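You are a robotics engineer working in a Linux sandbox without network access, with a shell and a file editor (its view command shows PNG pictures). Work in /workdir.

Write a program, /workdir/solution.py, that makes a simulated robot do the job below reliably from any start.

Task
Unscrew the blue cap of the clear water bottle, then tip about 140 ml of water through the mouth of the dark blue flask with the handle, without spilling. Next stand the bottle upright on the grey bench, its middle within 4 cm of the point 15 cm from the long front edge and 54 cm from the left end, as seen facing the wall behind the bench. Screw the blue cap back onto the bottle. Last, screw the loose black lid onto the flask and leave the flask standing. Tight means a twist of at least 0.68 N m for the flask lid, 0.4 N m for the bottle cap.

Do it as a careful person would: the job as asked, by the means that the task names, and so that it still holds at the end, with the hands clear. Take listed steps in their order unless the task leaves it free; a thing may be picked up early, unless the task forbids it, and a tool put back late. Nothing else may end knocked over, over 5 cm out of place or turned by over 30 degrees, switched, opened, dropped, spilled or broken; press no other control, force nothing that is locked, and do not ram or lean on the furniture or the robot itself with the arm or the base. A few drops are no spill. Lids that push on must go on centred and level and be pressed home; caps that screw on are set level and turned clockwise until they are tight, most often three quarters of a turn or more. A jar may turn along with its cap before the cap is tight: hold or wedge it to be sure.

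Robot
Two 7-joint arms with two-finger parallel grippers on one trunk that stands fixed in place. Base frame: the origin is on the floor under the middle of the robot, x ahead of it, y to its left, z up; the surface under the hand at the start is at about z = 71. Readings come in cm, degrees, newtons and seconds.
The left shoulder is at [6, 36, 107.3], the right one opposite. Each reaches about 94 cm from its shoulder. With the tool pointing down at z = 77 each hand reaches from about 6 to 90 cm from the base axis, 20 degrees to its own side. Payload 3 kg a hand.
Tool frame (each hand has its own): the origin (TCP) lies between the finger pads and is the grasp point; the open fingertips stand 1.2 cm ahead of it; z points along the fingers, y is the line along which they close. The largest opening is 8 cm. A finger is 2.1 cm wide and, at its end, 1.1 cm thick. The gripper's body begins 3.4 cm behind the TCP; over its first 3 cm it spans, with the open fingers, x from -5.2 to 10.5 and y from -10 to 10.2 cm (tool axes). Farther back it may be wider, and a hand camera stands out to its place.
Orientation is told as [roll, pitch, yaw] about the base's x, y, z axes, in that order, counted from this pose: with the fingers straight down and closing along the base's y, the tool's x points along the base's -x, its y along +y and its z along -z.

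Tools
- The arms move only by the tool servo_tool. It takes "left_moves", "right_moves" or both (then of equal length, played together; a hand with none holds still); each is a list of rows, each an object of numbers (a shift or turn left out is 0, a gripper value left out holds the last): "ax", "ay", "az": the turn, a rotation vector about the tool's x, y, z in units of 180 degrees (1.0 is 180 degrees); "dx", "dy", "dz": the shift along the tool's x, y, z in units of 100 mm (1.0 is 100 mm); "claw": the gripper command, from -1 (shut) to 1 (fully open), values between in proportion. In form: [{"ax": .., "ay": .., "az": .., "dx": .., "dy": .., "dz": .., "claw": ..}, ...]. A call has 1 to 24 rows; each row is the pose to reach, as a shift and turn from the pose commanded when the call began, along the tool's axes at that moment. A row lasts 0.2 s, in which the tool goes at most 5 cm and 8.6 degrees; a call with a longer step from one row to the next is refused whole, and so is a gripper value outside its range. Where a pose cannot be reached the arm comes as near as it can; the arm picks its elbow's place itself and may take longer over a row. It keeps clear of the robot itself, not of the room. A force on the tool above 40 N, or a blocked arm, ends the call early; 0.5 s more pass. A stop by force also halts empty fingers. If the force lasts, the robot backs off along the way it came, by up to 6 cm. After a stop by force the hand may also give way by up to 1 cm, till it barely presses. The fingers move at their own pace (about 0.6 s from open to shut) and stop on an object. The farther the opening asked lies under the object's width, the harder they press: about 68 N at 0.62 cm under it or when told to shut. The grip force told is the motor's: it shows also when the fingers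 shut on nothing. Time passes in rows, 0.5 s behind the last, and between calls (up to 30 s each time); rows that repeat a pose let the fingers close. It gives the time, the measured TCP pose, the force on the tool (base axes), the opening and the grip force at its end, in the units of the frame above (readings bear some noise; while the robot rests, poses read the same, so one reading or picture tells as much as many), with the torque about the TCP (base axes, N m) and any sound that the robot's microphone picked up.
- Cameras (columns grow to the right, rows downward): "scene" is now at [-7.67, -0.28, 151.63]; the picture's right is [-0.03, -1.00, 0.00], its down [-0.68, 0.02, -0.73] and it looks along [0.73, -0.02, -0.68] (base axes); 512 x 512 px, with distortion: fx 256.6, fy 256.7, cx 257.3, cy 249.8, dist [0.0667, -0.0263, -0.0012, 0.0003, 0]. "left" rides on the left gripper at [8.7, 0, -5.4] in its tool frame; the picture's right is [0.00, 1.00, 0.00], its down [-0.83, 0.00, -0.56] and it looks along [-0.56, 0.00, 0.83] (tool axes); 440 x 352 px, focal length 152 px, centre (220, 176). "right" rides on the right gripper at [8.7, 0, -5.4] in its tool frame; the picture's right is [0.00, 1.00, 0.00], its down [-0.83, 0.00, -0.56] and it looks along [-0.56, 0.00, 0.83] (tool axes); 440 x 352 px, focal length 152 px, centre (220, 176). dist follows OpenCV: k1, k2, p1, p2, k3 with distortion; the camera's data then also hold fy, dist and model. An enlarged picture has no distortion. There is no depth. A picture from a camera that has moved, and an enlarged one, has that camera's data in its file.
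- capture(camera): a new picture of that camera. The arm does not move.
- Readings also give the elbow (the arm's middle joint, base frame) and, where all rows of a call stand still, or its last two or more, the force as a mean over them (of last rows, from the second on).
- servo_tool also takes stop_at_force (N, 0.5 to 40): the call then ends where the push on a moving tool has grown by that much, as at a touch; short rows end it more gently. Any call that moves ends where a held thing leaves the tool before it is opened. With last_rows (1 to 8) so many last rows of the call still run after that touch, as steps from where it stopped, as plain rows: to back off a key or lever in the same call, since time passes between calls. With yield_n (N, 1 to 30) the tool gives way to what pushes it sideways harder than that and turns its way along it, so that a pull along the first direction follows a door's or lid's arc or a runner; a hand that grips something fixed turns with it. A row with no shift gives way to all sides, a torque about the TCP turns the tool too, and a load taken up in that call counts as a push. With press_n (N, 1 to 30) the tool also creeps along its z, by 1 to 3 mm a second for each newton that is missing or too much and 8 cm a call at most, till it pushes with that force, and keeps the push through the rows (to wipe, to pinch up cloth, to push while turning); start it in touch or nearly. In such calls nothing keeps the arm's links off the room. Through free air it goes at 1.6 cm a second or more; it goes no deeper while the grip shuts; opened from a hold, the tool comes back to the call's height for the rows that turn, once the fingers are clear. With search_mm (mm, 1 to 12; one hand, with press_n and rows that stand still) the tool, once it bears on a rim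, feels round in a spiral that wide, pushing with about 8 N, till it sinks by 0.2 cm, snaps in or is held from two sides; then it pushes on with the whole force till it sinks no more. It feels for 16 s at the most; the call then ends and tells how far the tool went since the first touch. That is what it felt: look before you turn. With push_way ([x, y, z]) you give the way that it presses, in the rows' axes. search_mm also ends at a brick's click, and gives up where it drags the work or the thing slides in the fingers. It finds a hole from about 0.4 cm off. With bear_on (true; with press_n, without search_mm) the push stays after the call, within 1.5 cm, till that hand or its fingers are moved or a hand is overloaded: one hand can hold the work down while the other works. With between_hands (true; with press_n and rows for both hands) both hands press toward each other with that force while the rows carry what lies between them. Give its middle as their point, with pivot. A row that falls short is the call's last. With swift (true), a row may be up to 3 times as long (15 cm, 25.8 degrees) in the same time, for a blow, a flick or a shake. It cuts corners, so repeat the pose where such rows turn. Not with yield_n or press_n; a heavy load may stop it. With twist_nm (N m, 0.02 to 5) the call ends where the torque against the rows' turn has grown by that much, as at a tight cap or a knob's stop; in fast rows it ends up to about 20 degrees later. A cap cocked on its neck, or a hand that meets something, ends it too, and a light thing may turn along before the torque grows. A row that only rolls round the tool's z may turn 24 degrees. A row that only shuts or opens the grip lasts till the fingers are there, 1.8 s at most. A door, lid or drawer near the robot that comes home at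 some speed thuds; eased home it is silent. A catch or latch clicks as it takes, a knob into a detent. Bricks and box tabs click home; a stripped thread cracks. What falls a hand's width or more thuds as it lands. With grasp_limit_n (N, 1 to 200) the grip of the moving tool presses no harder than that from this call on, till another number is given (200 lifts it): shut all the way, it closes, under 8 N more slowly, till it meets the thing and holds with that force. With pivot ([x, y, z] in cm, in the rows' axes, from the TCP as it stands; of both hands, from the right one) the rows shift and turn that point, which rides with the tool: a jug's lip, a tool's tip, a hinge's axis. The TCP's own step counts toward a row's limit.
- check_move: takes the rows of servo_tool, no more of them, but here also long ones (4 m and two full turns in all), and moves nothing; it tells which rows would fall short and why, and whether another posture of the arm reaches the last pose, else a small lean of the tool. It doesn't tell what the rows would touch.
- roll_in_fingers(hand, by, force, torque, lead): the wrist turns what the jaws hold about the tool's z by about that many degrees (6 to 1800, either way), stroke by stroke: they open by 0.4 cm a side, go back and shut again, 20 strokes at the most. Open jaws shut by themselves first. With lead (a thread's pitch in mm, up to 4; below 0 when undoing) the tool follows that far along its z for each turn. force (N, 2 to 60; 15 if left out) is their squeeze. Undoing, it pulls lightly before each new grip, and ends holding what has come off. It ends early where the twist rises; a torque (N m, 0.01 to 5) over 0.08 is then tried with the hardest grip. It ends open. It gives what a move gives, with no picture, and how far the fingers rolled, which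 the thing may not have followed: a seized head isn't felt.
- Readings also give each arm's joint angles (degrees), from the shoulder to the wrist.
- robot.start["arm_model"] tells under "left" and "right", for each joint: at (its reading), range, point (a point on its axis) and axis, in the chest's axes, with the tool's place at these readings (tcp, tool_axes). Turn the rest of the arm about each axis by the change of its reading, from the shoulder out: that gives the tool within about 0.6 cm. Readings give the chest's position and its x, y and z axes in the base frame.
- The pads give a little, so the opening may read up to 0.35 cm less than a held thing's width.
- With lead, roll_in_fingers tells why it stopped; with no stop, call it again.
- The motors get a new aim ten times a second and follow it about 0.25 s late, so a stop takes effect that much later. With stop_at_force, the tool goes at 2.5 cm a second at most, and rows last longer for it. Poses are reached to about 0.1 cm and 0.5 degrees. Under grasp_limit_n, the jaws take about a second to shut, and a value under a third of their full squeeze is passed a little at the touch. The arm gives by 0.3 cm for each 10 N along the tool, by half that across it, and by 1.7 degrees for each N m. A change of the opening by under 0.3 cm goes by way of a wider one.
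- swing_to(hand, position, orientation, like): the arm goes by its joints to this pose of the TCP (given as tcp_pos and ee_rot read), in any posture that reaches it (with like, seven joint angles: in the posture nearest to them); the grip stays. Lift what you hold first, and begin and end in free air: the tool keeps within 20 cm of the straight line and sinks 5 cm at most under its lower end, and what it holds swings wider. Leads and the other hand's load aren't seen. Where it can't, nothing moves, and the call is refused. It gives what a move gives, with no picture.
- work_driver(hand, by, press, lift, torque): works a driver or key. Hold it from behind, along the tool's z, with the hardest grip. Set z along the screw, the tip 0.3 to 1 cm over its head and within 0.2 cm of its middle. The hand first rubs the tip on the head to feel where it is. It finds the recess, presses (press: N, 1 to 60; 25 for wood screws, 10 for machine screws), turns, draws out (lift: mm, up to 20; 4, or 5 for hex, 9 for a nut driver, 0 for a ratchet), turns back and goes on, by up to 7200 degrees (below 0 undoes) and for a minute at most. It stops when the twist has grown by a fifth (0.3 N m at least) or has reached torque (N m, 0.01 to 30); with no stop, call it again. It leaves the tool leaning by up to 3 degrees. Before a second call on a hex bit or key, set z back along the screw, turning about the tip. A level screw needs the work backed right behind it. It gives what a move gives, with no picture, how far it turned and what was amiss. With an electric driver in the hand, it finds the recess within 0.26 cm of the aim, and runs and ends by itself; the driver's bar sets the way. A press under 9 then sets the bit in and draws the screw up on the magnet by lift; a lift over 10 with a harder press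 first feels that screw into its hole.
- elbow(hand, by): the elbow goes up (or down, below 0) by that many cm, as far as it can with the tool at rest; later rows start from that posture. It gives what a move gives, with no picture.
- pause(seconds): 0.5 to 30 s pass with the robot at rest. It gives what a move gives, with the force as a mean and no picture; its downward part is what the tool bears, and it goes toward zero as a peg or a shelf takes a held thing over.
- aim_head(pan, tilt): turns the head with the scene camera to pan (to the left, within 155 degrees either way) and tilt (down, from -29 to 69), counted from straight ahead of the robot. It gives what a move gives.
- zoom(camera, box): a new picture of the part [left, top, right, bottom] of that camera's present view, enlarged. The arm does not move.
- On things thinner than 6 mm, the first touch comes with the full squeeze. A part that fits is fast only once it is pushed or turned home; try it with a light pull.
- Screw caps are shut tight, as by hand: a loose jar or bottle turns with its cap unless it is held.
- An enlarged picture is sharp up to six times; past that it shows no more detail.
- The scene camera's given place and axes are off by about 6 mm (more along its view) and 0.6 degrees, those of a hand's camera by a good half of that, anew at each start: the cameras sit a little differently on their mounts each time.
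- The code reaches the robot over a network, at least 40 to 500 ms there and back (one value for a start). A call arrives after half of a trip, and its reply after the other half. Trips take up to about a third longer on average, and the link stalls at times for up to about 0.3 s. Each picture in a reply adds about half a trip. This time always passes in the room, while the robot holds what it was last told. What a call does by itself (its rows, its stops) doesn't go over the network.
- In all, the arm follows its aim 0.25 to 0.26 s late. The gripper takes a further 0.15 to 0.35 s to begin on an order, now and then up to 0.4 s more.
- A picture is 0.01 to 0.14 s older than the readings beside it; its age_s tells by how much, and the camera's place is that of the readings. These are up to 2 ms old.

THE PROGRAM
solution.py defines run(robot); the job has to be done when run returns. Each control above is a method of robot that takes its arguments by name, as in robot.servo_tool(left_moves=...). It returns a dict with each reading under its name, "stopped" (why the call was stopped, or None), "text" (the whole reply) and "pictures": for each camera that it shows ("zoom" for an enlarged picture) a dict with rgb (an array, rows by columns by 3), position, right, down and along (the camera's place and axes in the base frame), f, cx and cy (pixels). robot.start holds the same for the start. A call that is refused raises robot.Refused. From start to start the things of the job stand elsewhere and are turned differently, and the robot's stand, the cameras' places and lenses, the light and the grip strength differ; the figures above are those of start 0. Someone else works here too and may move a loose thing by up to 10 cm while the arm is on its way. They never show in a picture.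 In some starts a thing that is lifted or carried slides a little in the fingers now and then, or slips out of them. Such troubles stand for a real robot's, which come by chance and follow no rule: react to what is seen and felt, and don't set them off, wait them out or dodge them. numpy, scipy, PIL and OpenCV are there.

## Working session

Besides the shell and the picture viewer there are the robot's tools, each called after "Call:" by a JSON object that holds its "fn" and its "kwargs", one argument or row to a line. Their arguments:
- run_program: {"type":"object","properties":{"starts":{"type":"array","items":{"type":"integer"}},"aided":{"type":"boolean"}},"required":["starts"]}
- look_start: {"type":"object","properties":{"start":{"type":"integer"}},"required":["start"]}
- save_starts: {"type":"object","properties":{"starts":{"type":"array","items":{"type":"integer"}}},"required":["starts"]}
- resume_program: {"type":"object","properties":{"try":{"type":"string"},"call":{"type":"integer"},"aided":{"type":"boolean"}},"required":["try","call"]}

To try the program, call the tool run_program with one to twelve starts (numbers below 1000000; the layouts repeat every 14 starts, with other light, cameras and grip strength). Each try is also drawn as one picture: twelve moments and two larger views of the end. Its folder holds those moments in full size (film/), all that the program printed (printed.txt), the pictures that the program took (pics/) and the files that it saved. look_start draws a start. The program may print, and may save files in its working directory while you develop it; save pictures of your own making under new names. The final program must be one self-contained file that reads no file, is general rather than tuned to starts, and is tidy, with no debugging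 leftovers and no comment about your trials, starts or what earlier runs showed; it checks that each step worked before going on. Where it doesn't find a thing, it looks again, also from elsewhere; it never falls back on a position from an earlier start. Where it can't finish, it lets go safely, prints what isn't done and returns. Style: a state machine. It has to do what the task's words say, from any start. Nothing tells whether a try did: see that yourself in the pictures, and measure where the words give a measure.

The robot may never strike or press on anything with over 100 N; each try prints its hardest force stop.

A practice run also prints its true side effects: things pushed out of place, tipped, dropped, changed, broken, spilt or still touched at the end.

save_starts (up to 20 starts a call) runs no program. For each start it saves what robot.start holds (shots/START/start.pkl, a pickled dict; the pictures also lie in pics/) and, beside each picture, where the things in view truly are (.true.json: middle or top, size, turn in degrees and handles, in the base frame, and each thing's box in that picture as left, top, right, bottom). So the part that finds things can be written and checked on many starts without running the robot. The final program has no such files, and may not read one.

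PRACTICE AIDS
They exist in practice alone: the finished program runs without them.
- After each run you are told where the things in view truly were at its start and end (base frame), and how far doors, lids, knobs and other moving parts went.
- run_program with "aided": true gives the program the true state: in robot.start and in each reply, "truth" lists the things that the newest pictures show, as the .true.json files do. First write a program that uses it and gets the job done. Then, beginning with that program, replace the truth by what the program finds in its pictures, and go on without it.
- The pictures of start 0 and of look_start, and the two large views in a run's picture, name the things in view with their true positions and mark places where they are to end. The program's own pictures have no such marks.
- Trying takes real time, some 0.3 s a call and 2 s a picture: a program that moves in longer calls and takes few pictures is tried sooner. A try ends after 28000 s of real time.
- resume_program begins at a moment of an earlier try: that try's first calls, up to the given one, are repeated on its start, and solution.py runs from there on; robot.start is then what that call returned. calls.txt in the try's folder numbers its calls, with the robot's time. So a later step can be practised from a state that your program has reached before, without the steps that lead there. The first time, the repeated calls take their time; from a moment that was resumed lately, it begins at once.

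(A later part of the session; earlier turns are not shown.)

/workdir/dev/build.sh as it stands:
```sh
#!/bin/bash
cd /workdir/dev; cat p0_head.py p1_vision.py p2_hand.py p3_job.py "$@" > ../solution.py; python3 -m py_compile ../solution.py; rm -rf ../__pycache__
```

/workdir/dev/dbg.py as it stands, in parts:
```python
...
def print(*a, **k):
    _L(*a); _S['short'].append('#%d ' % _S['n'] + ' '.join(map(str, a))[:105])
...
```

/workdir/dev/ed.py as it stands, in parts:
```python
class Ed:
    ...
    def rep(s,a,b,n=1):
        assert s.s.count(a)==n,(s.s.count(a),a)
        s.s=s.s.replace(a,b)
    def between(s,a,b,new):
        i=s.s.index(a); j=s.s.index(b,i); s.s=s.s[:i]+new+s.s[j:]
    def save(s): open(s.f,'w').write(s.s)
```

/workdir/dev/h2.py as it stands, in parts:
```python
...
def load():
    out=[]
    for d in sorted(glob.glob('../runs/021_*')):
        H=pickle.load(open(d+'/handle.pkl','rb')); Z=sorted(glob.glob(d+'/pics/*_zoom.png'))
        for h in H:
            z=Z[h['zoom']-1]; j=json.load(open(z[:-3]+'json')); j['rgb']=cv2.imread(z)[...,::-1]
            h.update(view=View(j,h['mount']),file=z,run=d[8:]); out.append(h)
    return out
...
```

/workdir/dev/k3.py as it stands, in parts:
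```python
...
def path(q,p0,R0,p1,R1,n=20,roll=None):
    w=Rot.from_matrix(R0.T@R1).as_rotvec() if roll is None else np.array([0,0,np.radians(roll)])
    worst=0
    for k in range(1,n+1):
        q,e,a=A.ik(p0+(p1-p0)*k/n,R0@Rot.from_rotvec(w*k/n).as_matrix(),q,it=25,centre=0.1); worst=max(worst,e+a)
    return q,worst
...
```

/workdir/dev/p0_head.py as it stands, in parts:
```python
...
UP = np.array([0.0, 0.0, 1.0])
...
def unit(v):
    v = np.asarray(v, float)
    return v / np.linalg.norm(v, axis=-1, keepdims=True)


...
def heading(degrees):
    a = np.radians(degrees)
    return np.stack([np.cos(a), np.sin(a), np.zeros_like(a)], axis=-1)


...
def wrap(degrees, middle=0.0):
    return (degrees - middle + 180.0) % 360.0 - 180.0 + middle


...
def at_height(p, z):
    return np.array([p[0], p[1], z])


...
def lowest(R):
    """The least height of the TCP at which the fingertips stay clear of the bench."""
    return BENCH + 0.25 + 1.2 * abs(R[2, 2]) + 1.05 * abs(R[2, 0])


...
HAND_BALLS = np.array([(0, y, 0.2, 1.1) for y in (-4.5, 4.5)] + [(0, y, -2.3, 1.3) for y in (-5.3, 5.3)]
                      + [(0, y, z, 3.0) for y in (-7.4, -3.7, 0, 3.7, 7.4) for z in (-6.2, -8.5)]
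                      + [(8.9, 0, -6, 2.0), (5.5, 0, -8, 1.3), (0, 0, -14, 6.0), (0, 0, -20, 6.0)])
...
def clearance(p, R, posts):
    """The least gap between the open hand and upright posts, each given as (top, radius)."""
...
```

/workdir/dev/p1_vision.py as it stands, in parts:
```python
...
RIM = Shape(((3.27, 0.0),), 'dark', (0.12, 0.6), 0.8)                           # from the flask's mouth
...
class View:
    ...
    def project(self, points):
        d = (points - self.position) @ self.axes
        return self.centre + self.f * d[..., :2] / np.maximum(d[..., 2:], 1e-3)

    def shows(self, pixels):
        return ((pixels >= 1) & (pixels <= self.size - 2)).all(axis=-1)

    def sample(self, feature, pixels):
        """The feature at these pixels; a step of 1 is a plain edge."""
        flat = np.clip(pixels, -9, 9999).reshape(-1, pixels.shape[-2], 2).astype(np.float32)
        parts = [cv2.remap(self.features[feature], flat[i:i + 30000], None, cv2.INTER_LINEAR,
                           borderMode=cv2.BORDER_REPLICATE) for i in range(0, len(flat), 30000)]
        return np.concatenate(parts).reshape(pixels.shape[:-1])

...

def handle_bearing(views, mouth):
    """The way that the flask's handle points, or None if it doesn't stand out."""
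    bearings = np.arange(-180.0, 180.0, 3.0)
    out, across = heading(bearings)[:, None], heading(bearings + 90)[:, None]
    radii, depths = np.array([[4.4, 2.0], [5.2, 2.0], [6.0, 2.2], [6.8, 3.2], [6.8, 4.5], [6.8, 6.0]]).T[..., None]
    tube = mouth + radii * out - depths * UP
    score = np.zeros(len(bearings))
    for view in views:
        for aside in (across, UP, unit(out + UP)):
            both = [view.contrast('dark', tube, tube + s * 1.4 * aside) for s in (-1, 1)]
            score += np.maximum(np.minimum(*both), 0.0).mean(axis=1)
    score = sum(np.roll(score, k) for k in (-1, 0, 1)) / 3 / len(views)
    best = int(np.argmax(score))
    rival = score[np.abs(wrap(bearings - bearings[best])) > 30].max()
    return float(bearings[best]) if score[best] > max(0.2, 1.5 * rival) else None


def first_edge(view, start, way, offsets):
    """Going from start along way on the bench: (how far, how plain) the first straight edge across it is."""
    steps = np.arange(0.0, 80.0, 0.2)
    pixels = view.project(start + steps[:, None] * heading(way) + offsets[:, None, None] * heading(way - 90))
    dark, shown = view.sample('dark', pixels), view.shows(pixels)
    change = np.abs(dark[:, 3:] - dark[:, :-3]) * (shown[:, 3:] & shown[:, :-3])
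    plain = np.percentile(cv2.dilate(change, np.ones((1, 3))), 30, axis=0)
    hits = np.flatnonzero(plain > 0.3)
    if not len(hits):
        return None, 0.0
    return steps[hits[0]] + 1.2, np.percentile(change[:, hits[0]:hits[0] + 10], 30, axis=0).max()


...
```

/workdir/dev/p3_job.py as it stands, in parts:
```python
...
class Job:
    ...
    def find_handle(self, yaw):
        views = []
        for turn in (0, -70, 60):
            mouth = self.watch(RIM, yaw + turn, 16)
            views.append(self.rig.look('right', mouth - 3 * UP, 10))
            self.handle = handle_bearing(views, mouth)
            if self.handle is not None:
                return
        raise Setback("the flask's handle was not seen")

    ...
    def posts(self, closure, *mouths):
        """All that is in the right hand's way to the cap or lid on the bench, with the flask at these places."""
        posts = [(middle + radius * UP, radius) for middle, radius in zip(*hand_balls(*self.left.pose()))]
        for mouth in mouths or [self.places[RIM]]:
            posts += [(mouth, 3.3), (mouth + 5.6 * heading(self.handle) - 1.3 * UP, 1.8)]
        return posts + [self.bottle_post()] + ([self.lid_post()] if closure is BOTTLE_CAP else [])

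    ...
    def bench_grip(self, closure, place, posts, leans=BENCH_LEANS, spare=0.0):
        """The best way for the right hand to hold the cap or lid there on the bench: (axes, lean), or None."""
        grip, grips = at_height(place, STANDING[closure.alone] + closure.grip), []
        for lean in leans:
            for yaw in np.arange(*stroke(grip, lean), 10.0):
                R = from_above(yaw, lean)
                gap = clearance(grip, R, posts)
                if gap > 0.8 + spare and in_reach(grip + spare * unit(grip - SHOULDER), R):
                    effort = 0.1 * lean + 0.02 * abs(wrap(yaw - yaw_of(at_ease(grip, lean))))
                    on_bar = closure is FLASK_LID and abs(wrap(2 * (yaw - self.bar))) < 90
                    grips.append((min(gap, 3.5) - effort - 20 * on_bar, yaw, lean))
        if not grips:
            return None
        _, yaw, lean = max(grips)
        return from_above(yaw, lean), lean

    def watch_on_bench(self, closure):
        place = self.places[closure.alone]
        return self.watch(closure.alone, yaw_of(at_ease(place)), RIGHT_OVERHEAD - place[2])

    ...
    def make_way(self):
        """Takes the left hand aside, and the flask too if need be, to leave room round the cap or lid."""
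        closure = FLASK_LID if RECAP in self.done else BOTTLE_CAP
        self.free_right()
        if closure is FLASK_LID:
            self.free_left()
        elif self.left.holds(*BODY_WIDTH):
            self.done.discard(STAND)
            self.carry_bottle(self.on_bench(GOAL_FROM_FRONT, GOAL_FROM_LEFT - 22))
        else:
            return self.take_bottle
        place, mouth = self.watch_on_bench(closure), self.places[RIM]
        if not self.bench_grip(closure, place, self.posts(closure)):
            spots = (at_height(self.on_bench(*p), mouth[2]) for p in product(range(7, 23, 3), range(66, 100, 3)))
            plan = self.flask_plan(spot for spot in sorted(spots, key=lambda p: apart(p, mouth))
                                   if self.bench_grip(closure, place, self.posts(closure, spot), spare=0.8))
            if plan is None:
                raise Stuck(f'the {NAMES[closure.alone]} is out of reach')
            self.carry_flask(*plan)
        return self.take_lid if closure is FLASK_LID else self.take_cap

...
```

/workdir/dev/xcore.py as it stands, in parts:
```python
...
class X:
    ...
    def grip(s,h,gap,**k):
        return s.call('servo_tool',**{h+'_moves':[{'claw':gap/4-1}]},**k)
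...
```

```bash
cd /workdir/dev; cat ed.py; cat mall.sh; cat mock1.py | head -150; cat sweep.py
```

```text
class Ed:
    def __init__(s,f): s.f=f; s.s=open(f).read()
    def rep(s,a,b,n=1):
        assert s.s.count(a)==n,(s.s.count(a),a)
        s.s=s.s.replace(a,b)
    def between(s,a,b,new):
        i=s.s.index(a); j=s.s.index(b,i); s.s=s.s[:i]+new+s.s[j:]
    def save(s): open(s.f,'w').write(s.s)
#!/bin/bash
cd /workdir/dev; for i in 0 1 2 3 4 5 6 7 8 9 10 11 12 13; do python3 mock1.py $i > /tmp/m$i.txt 2>&1 & done; wait; for i in 0 1 2 3 4 5 6 7 8 9 10 11 12 13; do grep -v "^Poured\|All steps" /tmp/m$i.txt | cut -c1-250 | tr '\n' ' '; echo; done
import sys,os,numpy as np,kin,types
from scipy.spatial.transform import Rotation as Rot
G={}; exec(''.join(open(f).read() for f in ('p0_head.py','p1_vision.py','p2_hand.py','p3_job.py')),G)
UP=G['UP']; heading=G['heading']; np.set_printoptions(precision=1,suppress=True,legacy='1.25')
class Mock:
    class Refused(Exception): pass
    def __init__(s,i,moves=()):
        s.start=kin.load(i); T=kin.truth(i); s.front=f=np.array(T['bench front']['top']); t=T['flask']
        b=np.array(T['water bottle']['centre']); F=np.array(t['centre'])-2.1*heading(t['yaw']); F[2]=88
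        s.o=dict(bottle=[b+10*UP,np.eye(3)],cap=[b+11.85*UP,np.eye(3)],flask=[F,G['rot'](UP,t['yaw'])],lid=[f+[-1,-21.9,0],np.eye(3)])
        s.t=0; s.arm={h:kin.Arm(s.start,h) for h in('left','right')}; s.q={h:s.arm[h].at.copy() for h in s.arm}
        s.gap={h:8. for h in s.arm}; s.held={h:None for h in s.arm}; s.turn=dict(cap=270.,lid=-1.); s.ml=250; s.notes=set(); s.moves=list(moves); s.gaps={}
    def note(s,k,*a):
        if k not in s.notes: s.notes.add(k); print('   MOCK',k,*a)
    def reply(s,**k):
        r=dict(stopped=None,text='time_s',time_s=round(s.t,1),pictures={})
        for h in s.arm:
            p,R,_,_=s.arm[h].fk(s.q[h]); r[h+'_tcp_pos']=list(map(float,np.round(p,2))); r[h+'_ee_rot']=Rot.from_matrix(R@kin.DOWN).as_euler('xyz',degrees=True).round(1)
            w=0.15+s.ml*.00981 if s.held[h]=='bottle' else 0
            r[h+'_ft_force']=r[h+'_mean force']=[0,0,-w]; r[h+'_finger_gap']=s.gap[h]; r[h+'_grip_force']=30 if s.held[h] else 0; r[h+'_joint angles']=s.q[h]
            r[h+'_ft_torque']=[0,0,max(0,s.turn.get(s.held[h],0)-250)*0.03]
        r.update(k); return r
    def balls(s,h):
        p,R,pts,ax=s.arm[h].fk(s.q[h]); B=G['HAND_BALLS'][:-2]
        fl=p-10.7*R[:,2]; j7=p-21*R[:,2]
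        segs=[(pts[1],pts[2],6.5),(pts[2],pts[3],6.5),(pts[3],pts[5],6),(pts[5],j7,5.5),(j7,fl,4.7)]
        C=np.concatenate([np.linspace(a,b,8) for a,b,r in segs]+[p+B[:,:3]@R.T]); r=np.r_[np.repeat([x[2] for x in segs],8),B[:,3]]
        return C,r
    def gap2(s):
        (a,ra),(b,rb)=s.balls('left'),s.balls('right'); d=np.linalg.norm(a[:,None]-b,axis=2)-ra[:,None]-rb
        d[40:,40:]+=5.5
        i,j=np.unravel_index(d.argmin(),d.shape); return d.min(),min(i//8,5),min(j//8,5)
    def aim_head(s,**k): return s.reply()
    def pause(s,seconds): s.t+=seconds; return s.reply()
    def capture(s,camera): s.t+=.25; return s.reply(pictures={camera:s.start['pictures'][camera]})
    def servo_tool(s,left_moves=None,right_moves=None,**k):
        h='left' if left_moves else 'right'; rows=left_moves or right_moves; assert 1<=len(rows)<=24
        p0,R0,_,_=s.arm[h].fk(s.q[h]); pp,Rp=p0,R0; stop=None; n=s.held[h]
        for r in rows:
            p=p0+R0@[r.get(a,0)*10 for a in('dx','dy','dz')]; R=R0@Rot.from_rotvec([r.get(a,0)*np.pi for a in('ax','ay','az')]).as_matrix()
            w=np.degrees(Rot.from_matrix(Rp.T@R).as_rotvec())
            if np.linalg.norm(p-pp)>5 or np.linalg.norm(w)>(24 if np.hypot(*w[:2])<0.5 else 8.6): raise s.Refused('long row %s %s'%(p-pp,w))
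            s.q[h],e,a=s.arm[h].ik(p,R,s.q[h],it=14,centre=0.1); s.t+=.2
            if e>0.3 or a>1: s.note(('short',h,s.state),p,round(e,1),round(a,1),s.q[h].round())
            D=R@Rp.T; zz=pp[2]
            g=s.gap2()
            if g[0]<s.gaps.get(s.state,(99,))[0]: s.gaps[s.state]=g
            for m in ([n] if n else [])+(['cap'] if n=='bottle' and s.turn['cap']>=0 else []):
                s.o[m]=[p+D@(s.o[m][0]-pp),D@s.o[m][1]]
            pp,Rp=p,R
            for m,rad,top in (('bottle',3.25,1.85),('flask',3.25,0)):
                if m not in s.held.values() or s.held[h]!=m:
                    C,rr=s.balls(h); C,rr=np.delete(C,[40,41],0),np.delete(rr,[40,41]); tp=s.o[m][0]+top*UP; rd=rad if h=='left' or m=='flask' else 1.7
                    c=np.min(np.hypot(np.maximum(np.linalg.norm((C-tp)[:,:2],axis=1)-rd,0),np.maximum(C[:,2]-tp[2],0))-rr)
                    if c<-0.2 and s.o[m][1][2,2]>.99: s.note(('hit',h,m,s.state),p,round(c,1))
            if n in s.turn:
                seat=s.o['bottle' if n=='cap' else 'flask'][0]; d=s.o[n][0]-seat
                if np.hypot(*d[:2])<.3 and d[2]<(2.25 if n=='cap' else .5) or s.turn[n]>=0:
                    s.turn[n]=max(s.turn[n],0)-np.degrees(Rot.from_matrix(D).as_rotvec()[2])-(0.05 if D[0,1]<1e-3 and p[2]>zz else 0)
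                    if 'stop_at_force' in k and (s.turn[n]>1 or d[2]<(2.15 if n=='cap' else .4)): stop='force'; break
                    if 'twist_nm' in k and s.turn[n]>255: stop='twist'; break
            if n in('bottle','flask') and 'stop_at_force' in k and s.o[n][0][2]<(92.5 if n=='bottle' else 88): stop='force'; break
            if n=='bottle' and s.turn['cap']<0:
                s.ml=min(s.ml,250-22*(np.degrees(np.arccos(min(1,s.o[n][1][2,2])))-87.5))
            for mv in list(s.moves):
                if mv[0]==s.state and len(mv)==4:
                    if n==mv[1] and p[2]>mv[3]:
                        s.moves.remove(mv); s.held[h]=None; s.gap[h]=0; s.turn[n]=-1
                        s.o[n]=[G['at_height'](s.o['bottle' if n=='cap' else 'flask'][0]+[*mv[2],0],72.35 if n=='cap' else 71),np.eye(3)]; return s.reply(stopped='left the tool')
                elif mv[0]==s.state and np.linalg.norm(s.o[mv[1]][0]-p)<20:
                    s.moves.remove(mv)
                    for m in [mv[1]]+(['cap'] if mv[1]=='bottle' else []): s.o[m][0]=s.o[m][0]+[*mv[2],0]
        if 'claw' in rows[-1]:
            s.gap[h]=(rows[-1]['claw']+1)*4; s.held[h]=None; s.t+=.8
            if n in s.turn and s.o[n][0][2]<76 and s.gap[h]>1:
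                s.o[n]=[G['at_height'](s.o[n][0],72.35 if n=='cap' else 71),np.eye(3)]; print('   laid',n,s.o[n][0]-s.front,'yaw %.0f lean %.0f'%(G['yaw_of'](R),np.degrees(np.arccos(-R[2,2]))))
            if s.gap[h]<1:
                c=[m for m in(('cap','lid','flask') if h=='right' else ('bottle','flask')) if np.linalg.norm((s.o[m][0]-p)*[1,1,.3 if h=='right' else 0])<1]
                s.held[h]=c[0] if c else None; s.gap[h]=dict(cap=3.1,lid=6.8,flask=6.5,bottle=6.2).get(s.held[h],0)
        s.t+=0.8
        return s.reply(stopped=stop)
def go(i,moves=(),flips=()):
    M=Mock(i,moves); M.flips=list(flips)
    def look(rig,cam,point,radius):
        M.t+=.7; return types.SimpleNamespace(position=np.array([-8,0,151.]) if cam=='scene' else rig.hands[cam].camera()[0],point=point,radius=radius)
    def bf(view,shape,guesses,**o):
        n={G['RIM']:'flask',G['LID']:'lid',G['CAP']:'cap',G['CAPPED']:'cap',G['RING']:'bottle'}[shape]; p,R=M.o[n]
        return G['Fit'](p,R[:,2],1) if np.linalg.norm(p-view.point)<view.radius else None
    G['Rig'].look=look; G['search']=lambda *a,**k:[]; G['best_fit']=bf; G['mount_error']=lambda v,p:(np.zeros(6),p[0],1)
    G['hollow']=lambda v,p:M.flips.pop() if M.flips else False
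    G['handle_bearing']=lambda v,m:G['bearing'](M.o['flask'][1][:,0]); G['bench_corner']=lambda v,p:(M.front+[-13,70,0],0.)
    job=G['Job'](M); seq=[]
    def named(f):
        def g(): M.state=f.__name__; seq.append('%s@%d'%(f.__name__,M.t)); return f()
        g.__name__=f.__name__; return g
    for n in 'survey calibrate move_flask take_bottle unscrew_cap lift_bottle unscrew_lid pour stand_bottle park_cap find_cap make_way take_cap park_lid find_lid set_cap screw_cap hold_flask take_lid set_lid screw_lid inspect turn_cap_over'.split():
        if hasattr(job,n): setattr(job,n,named(getattr(job,n)))
    print('== start',i,moves); job.run(); print('  ',' '.join(q.split('@')[0][:9] for q in seq) if len(seq)!=17 else '','end',int(M.t),' '.join('%s:%.0f(%d%d)'%(k,*g) for k,g in M.gaps.items() if g[0]<8 and (g[1:]!=(5,5) or g[0]<6)))
if __name__=='__main__':
    for a in sys.argv[1:]: go(int(a))
import sys,io,contextlib,numpy as np
from multiprocessing import Pool
def one(seed):
    import mock1,kin
    r=np.random.default_rng(seed); i=int(r.integers(14)); T=kin.truth(i); f=np.array(T['bench front']['top'])[:2]; b=np.array(T['water bottle']['centre'])[:2]-f
    kind=seed%3; F=np.array([-6.5,-5]); L=np.array([-1,-21.9]); goal=np.array([2.,16]); park=np.array([7.,-14])
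    while True:
        a,z=((b,park),(goal,park),(F,L))[kind]; p=a+(z-a)*r.uniform(0,1)+r.normal(0,4,2)
        if p[0]>-11 and np.linalg.norm(p-F)>(7.5 if kind==2 else 5.6) and (kind==2 or (np.linalg.norm(p-L)>5.3 and np.linalg.norm(p-a)>5.5)): break
    mv=(('park_cap','cap',tuple((p-b).round(1)),97),('set_cap','cap',tuple((p-goal).round(1)),80),('set_lid','lid',tuple((p-F).round(1)),80))[kind]
    o=io.StringIO()
    with contextlib.redirect_stdout(o):
        try: mock1.go(i,[mv],[True,False] if False else [])
        except Exception as e:
            import traceback; print(traceback.format_exc()[-400:])
    L=o.getvalue().split('\n'); seq=L[-2].split(' end')[0].split()
    bad=[l.strip()[:110] for l in L[1:-2] if not any(k in l for k in('laid','Poured','All steps','has left the hand','left the tool',"'left', 'inspect'","Not done"))]
    bad=list(dict.fromkeys(bad))
    return '%d L%d front%s %s@%s n%d w%d %s'%(seed,i,f.astype(int),mv[0],p.round(0),len(seq),seq.count('make_way'),' | '.join(bad))
if __name__=='__main__':
    S=[int(a) for a in sys.argv[2:]] if sys.argv[1]=='s' else range(int(sys.argv[1]),int(sys.argv[2]))
    with Pool(2,maxtasksperchild=1) as P:
        for l in P.imap(one,S): print(l,flush=True)
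```

```bash
cd /workdir; grep -n "met something\|STOP" runs/020_start14/log.txt | grep -n "pick_up\|reach_down\|met" | head; grep -n "met something" -B12 runs/020_start14/log.txt | cut -c1-210 | head -60
```

```text
4:187:186 t400 take_cap>reach_down R6 stop=8 [68.90,-13.19,80.89] y80 l20.0 F[0.1,-0.8,0.8] T0.03 g5.81/0 STOP4 
5:188:Trying "take_cap" anew: the fingers met something beside the cap.
6:199:198 t417 take_cap>reach_down R6 stop=8 [68.83,-13.13,81.03] y80 l19.9 F[-0.4,0.1,1.4] T0.05 g5.80/0 STOP4 
7:200:Trying "take_cap" anew: the fingers met something beside the cap.
176-174 t386 stand_bottle L1 gras=30.0 [61.52,15.69,80.98] az-70 t0.2 F[-0.07,-0.17,0.16] T-0.04 g5.96/30 
177-   175 z47 see open bottle [61.51,15.27,92.46] s0.96 a0.0 yaw 155.0 tilt 1 ERR [-0.19,-0.03,-0.04]
178-176 t388 take_cap>free_right R1  [63.42,11.21,104.51] y110 l0.2 F[-0.18,-0.2,-0.11] T-0.04 g8.01/0 
179-177 t389 take_cap>hover R5  [61.59,15.37,101.49] y133 l0.4 F[-0.5,0.4,-0.4] T0.03 g8.01/0 
180-   178 z48 see open bottle [61.48,15.25,92.46] s0.98 a0.0 yaw 155.0 tilt 1 ERR [-0.22,-0.05,-0.04]
181-179 t392 take_cap>hover R9  [69.54,-14.86,99.47] y110 l0.7 F[0.3,-0.1,-0.7] T-0.03 g8.01/0 
182-   180 z49 see cap [68.86,-13.17,72.51] s1.00 a0.0 yaw -95.0 tilt 0 ERR [-0.04,-0.17,0.11]
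183-182 t393 take_cap>pick_up R1  [69.55,-14.85,99.49] y110 l0.6 F[-0.53,0.11,0.01] T-0.04 g5.81/0 
184-183 t395 take_cap>hover R9  [68.94,-13.17,99.40] y80 l19.9 F[0.0,0.4,-0.1] T0.00 g5.81/0 
185-184 t397 take_cap>hover R6  [69.03,-13.19,84.32] y80 l19.8 F[0.7,-0.3,0.2] T-0.02 g5.81/0 
186-   185 z51 see cap [68.86,-13.14,72.48] s1.00 a0.0 yaw -95.0 tilt 0 ERR [-0.04,-0.14,0.08]
187-186 t400 take_cap>reach_down R6 stop=8 [68.90,-13.19,80.89] y80 l20.0 F[0.1,-0.8,0.8] T0.03 g5.81/0 STOP4 
188:Trying "take_cap" anew: the fingers met something beside the cap.
189-187 t401 take_cap>free_right R1  [68.85,-13.06,80.99] y80 l20.2 F[1.34,-0.6,1.06] T0.04 g8.00/0 
190-188 t403 take_cap>free_right R7  [68.70,-13.05,99.52] y80 l20.0 F[0.5,-0.6,-0.6] T0.00 g8.00/0 
191-189 t406 take_cap>hover R12  [61.26,15.17,101.55] y133 l0.1 F[0.3,-0.8,1.8] T0.04 g8.00/0 
192-   190 z52 see open bottle [61.50,15.30,92.46] s0.98 a0.0 yaw 155.0 tilt 0 ERR [-0.20,0.00,-0.04]
193-191 t408 take_cap>hover R9  [69.46,-14.98,99.62] y110 l0.3 F[-0.1,0.4,0.4] T-0.01 g8.00/0 
194-   192 z53 see cap [68.86,-13.15,72.46] s1.00 a0.0 yaw -95.0 tilt 0 ERR [-0.04,-0.15,0.06]
195-194 t410 take_cap>pick_up R1  [69.46,-14.95,99.61] y110 l0.2 F[0.39,-0.04,-0.32] T0.01 g5.80/0 
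196-195 t412 take_cap>hover R9  [68.82,-13.15,99.53] y80 l19.9 F[0.4,-0.6,-0.2] T0.00 g5.80/0 
197-196 t414 take_cap>hover R6  [68.73,-13.21,84.35] y80 l19.9 F[0.1,0.1,0.7] T-0.02 g5.80/0 
198-   197 z55 see cap [68.88,-13.11,72.49] s1.00 a0.0 yaw -95.0 tilt 0 ERR [-0.02,-0.11,0.09]
199-198 t417 take_cap>reach_down R6 stop=8 [68.83,-13.13,81.03] y80 l19.9 F[-0.4,0.1,1.4] T0.05 g5.80/0 STOP4 
200:Trying "take_cap" anew: the fingers met something beside the cap.
```

```bash
cd /workdir/dev; for f in p0_head p1_vision p2_hand p3_job; do cp $f.py ${f}_v4.txt; done; python3 - <<'E'
from ed import Ed
e=Ed('p1_vision.py')
e.between('def handle_bearing(','def first_edge(','''def handle_bearing(views, mouth):
    """The way that the flask's handle points, or None if it doesn't stand out as a thick dark tube."""
    bearings = np.arange(-180.0, 180.0, 3.0)
    radii, depths = np.array([[5.0, 1.8], [5.6, 2.1], [6.1, 2.6], [6.5, 3.4], [6.5, 4.5], [6.5, 5.6]]).T[..., None]
    tube = mouth + radii * heading(bearings)[:, None] - depths * UP
    score = np.zeros(len(bearings))
    for view in views:
        aside = unit(np.cross(tube - view.position, np.gradient(tube, axis=1)))
        dark = np.array([view.sample('dark', view.project(tube + s * aside)) for s in (-1.3, 1.3, -0.3, 0.0, 0.3)])
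        steps = np.clip((dark[2:].min(axis=0) - dark[:2]) / 2, 0.0, 1.0) * view.shows(view.project(tube))
        score += steps.mean(axis=(0, 2)) / len(views)
    score = sum(np.roll(score, k) for k in (-1, 0, 1)) / 3
    best = int(np.argmax(score))
    rival = score[np.abs(wrap(bearings - bearings[best])) > 30].max()
    return float(bearings[best]) if score[best] > max(0.25, 1.6 * rival) else None


''')
e.save()
e=Ed('p0_head.py')
e.rep('for y in (-7.4, -3.7, 0, 3.7, 7.4)','for y in (-7.9, -4, 0, 4, 7.9)')
e.save()
e=Ed('p3_job.py')
e.rep('for turn in (0, -70, 60):','for turn in (0, -70, 60, -135):')
e.rep("(mouth + 5.6 * heading(self.handle) - 1.3 * UP, 1.8)]","(mouth + 5.6 * heading(self.handle) - 1.0 * UP, 2.4)]")
e.rep("""                gap = clearance(grip, R, posts)
""","""                gap = clearance(at_height(grip, max(grip[2], lowest(R))), R, posts)
""")
e.save()
E
python3 - <<'E'
import sys; sys.path.insert(0,'/workdir/dev')
import os; os.chdir('/workdir/dev')
from h2 import *
H=load(); print([round(wrap(handle_bearing([h['view']],h['mouth'])-h['true'])) for h in H])
E
time ./mall.sh; grep -n "can_turn" p*.py
```

```text
[-1, 2, -1, -1, 1, -2, 1, 1, 0, -3, 3, 0, 2, -1, -1, -1, 2, -1, -1, -1, 0, 0, 0, 0, 0, -3, 3, 0, 2, -4, -1, -1, 0, 0, 0, 0, -4, -1, 2, -1, 3, 0, 0, 0, -1, -1, 2, -1]
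== start 0 ()    laid cap [  9.  -14.    1.3] yaw 80 lean 20     end 538 set_lid:7(45) screw_lid:3(45) 
== start 1 ()    laid cap [  9.  -16.    1.3] yaw -263 lean 0     end 516 unscrew_cap:6(25) set_lid:7(45) screw_lid:3(45) 
== start 2 ()    laid cap [  9.  -14.    1.3] yaw -246 lean 0     end 517 unscrew_cap:6(25) set_lid:7(45) screw_lid:3(45) inspect:8(25) 
== start 3 ()    laid cap [  9.  -14.    1.3] yaw -246 lean 0     end 515 unscrew_cap:7(25) set_lid:7(45) screw_lid:3(45) inspect:8(25) 
== start 4 ()    laid cap [  9.  -12.    1.3] yaw -238 lean 0    MOCK ('short', 'left', 'inspect') [ 39.1  13.5 103.9] 0.6 0.6 [   0.  -27.   15.  173.  127.   75. -150.]     end 522 unscrew_cap:4(25) set_lid:6(45) screw_lid:3(45) inspect:7(25) 
== start 5 ()    laid cap [ -3.  -32.    1.3] yaw 40 lean 20     end 573 screw_cap:7(25) set_lid:7(45) screw_lid:3(45) 
== start 6 ()    laid cap [  9.  -14.    1.3] yaw -246 lean 0     end 519 unscrew_cap:7(25) set_lid:7(45) screw_lid:3(45) inspect:8(25) 
== start 7 ()    laid cap [ -3.  -32.    1.3] yaw 42 lean 32     end 565 unscrew_cap:7(25) screw_cap:7(25) set_lid:7(45) screw_lid:3(45) 
== start 8 ()    laid cap [  9.  -12.    1.3] yaw -242 lean 0     end 539 unscrew_cap:5(25) set_lid:7(45) screw_lid:3(45) inspect:8(25) 
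== start 9 ()    laid cap [  7.  -14.    1.3] yaw -241 lean 0     end 522 unscrew_cap:4(25) set_lid:7(45) screw_lid:3(45) inspect:7(25) 
== start 10 ()    laid cap [  9.  -10.    1.3] yaw 90 lean 20     end 538 unscrew_cap:7(25) set_lid:8(45) screw_lid:3(45) 
== start 11 ()    laid cap [  9.  -14.    1.3] yaw -246 lean 0     end 518 unscrew_cap:5(25) set_lid:7(45) screw_lid:3(45) inspect:8(25) 
== start 12 ()    laid cap [  9.  -16.    1.3] yaw 83 lean 0     end 520 unscrew_cap:6(25) set_lid:7(45) screw_lid:3(45) inspect:8(25) 
== start 13 ()    laid cap [  9.  -16.    1.3] yaw -269 lean 0     end 518 unscrew_cap:5(25) set_lid:8(45) screw_lid:3(45) 
p0_head.py:117:def can_turn(p):
p3_job.py:483:        if not can_turn(self.bottle()):
real	1m20.888s
user	2m36.540s
sys	0m2.311s
```

```bash
cd /workdir/dev; python3 - <<'E'
from ed import Ed
e=Ed('p3_job.py')
e.rep("""        place, mouth = self.watch_on_bench(closure), self.places[RIM]
        if not self.bench_grip(closure, place, self.posts(closure)):
""","""        with suppress(Setback):     # right beside the flask, it may show to the scene camera alone
            self.watch_on_bench(closure)
        place, mouth = self.places[closure.alone], self.places[RIM]
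        if not self.bench_grip(closure, place, self.posts(closure)):
""")
e.save()
E
./build.sh dbg.py
```

```text
(no output)
```

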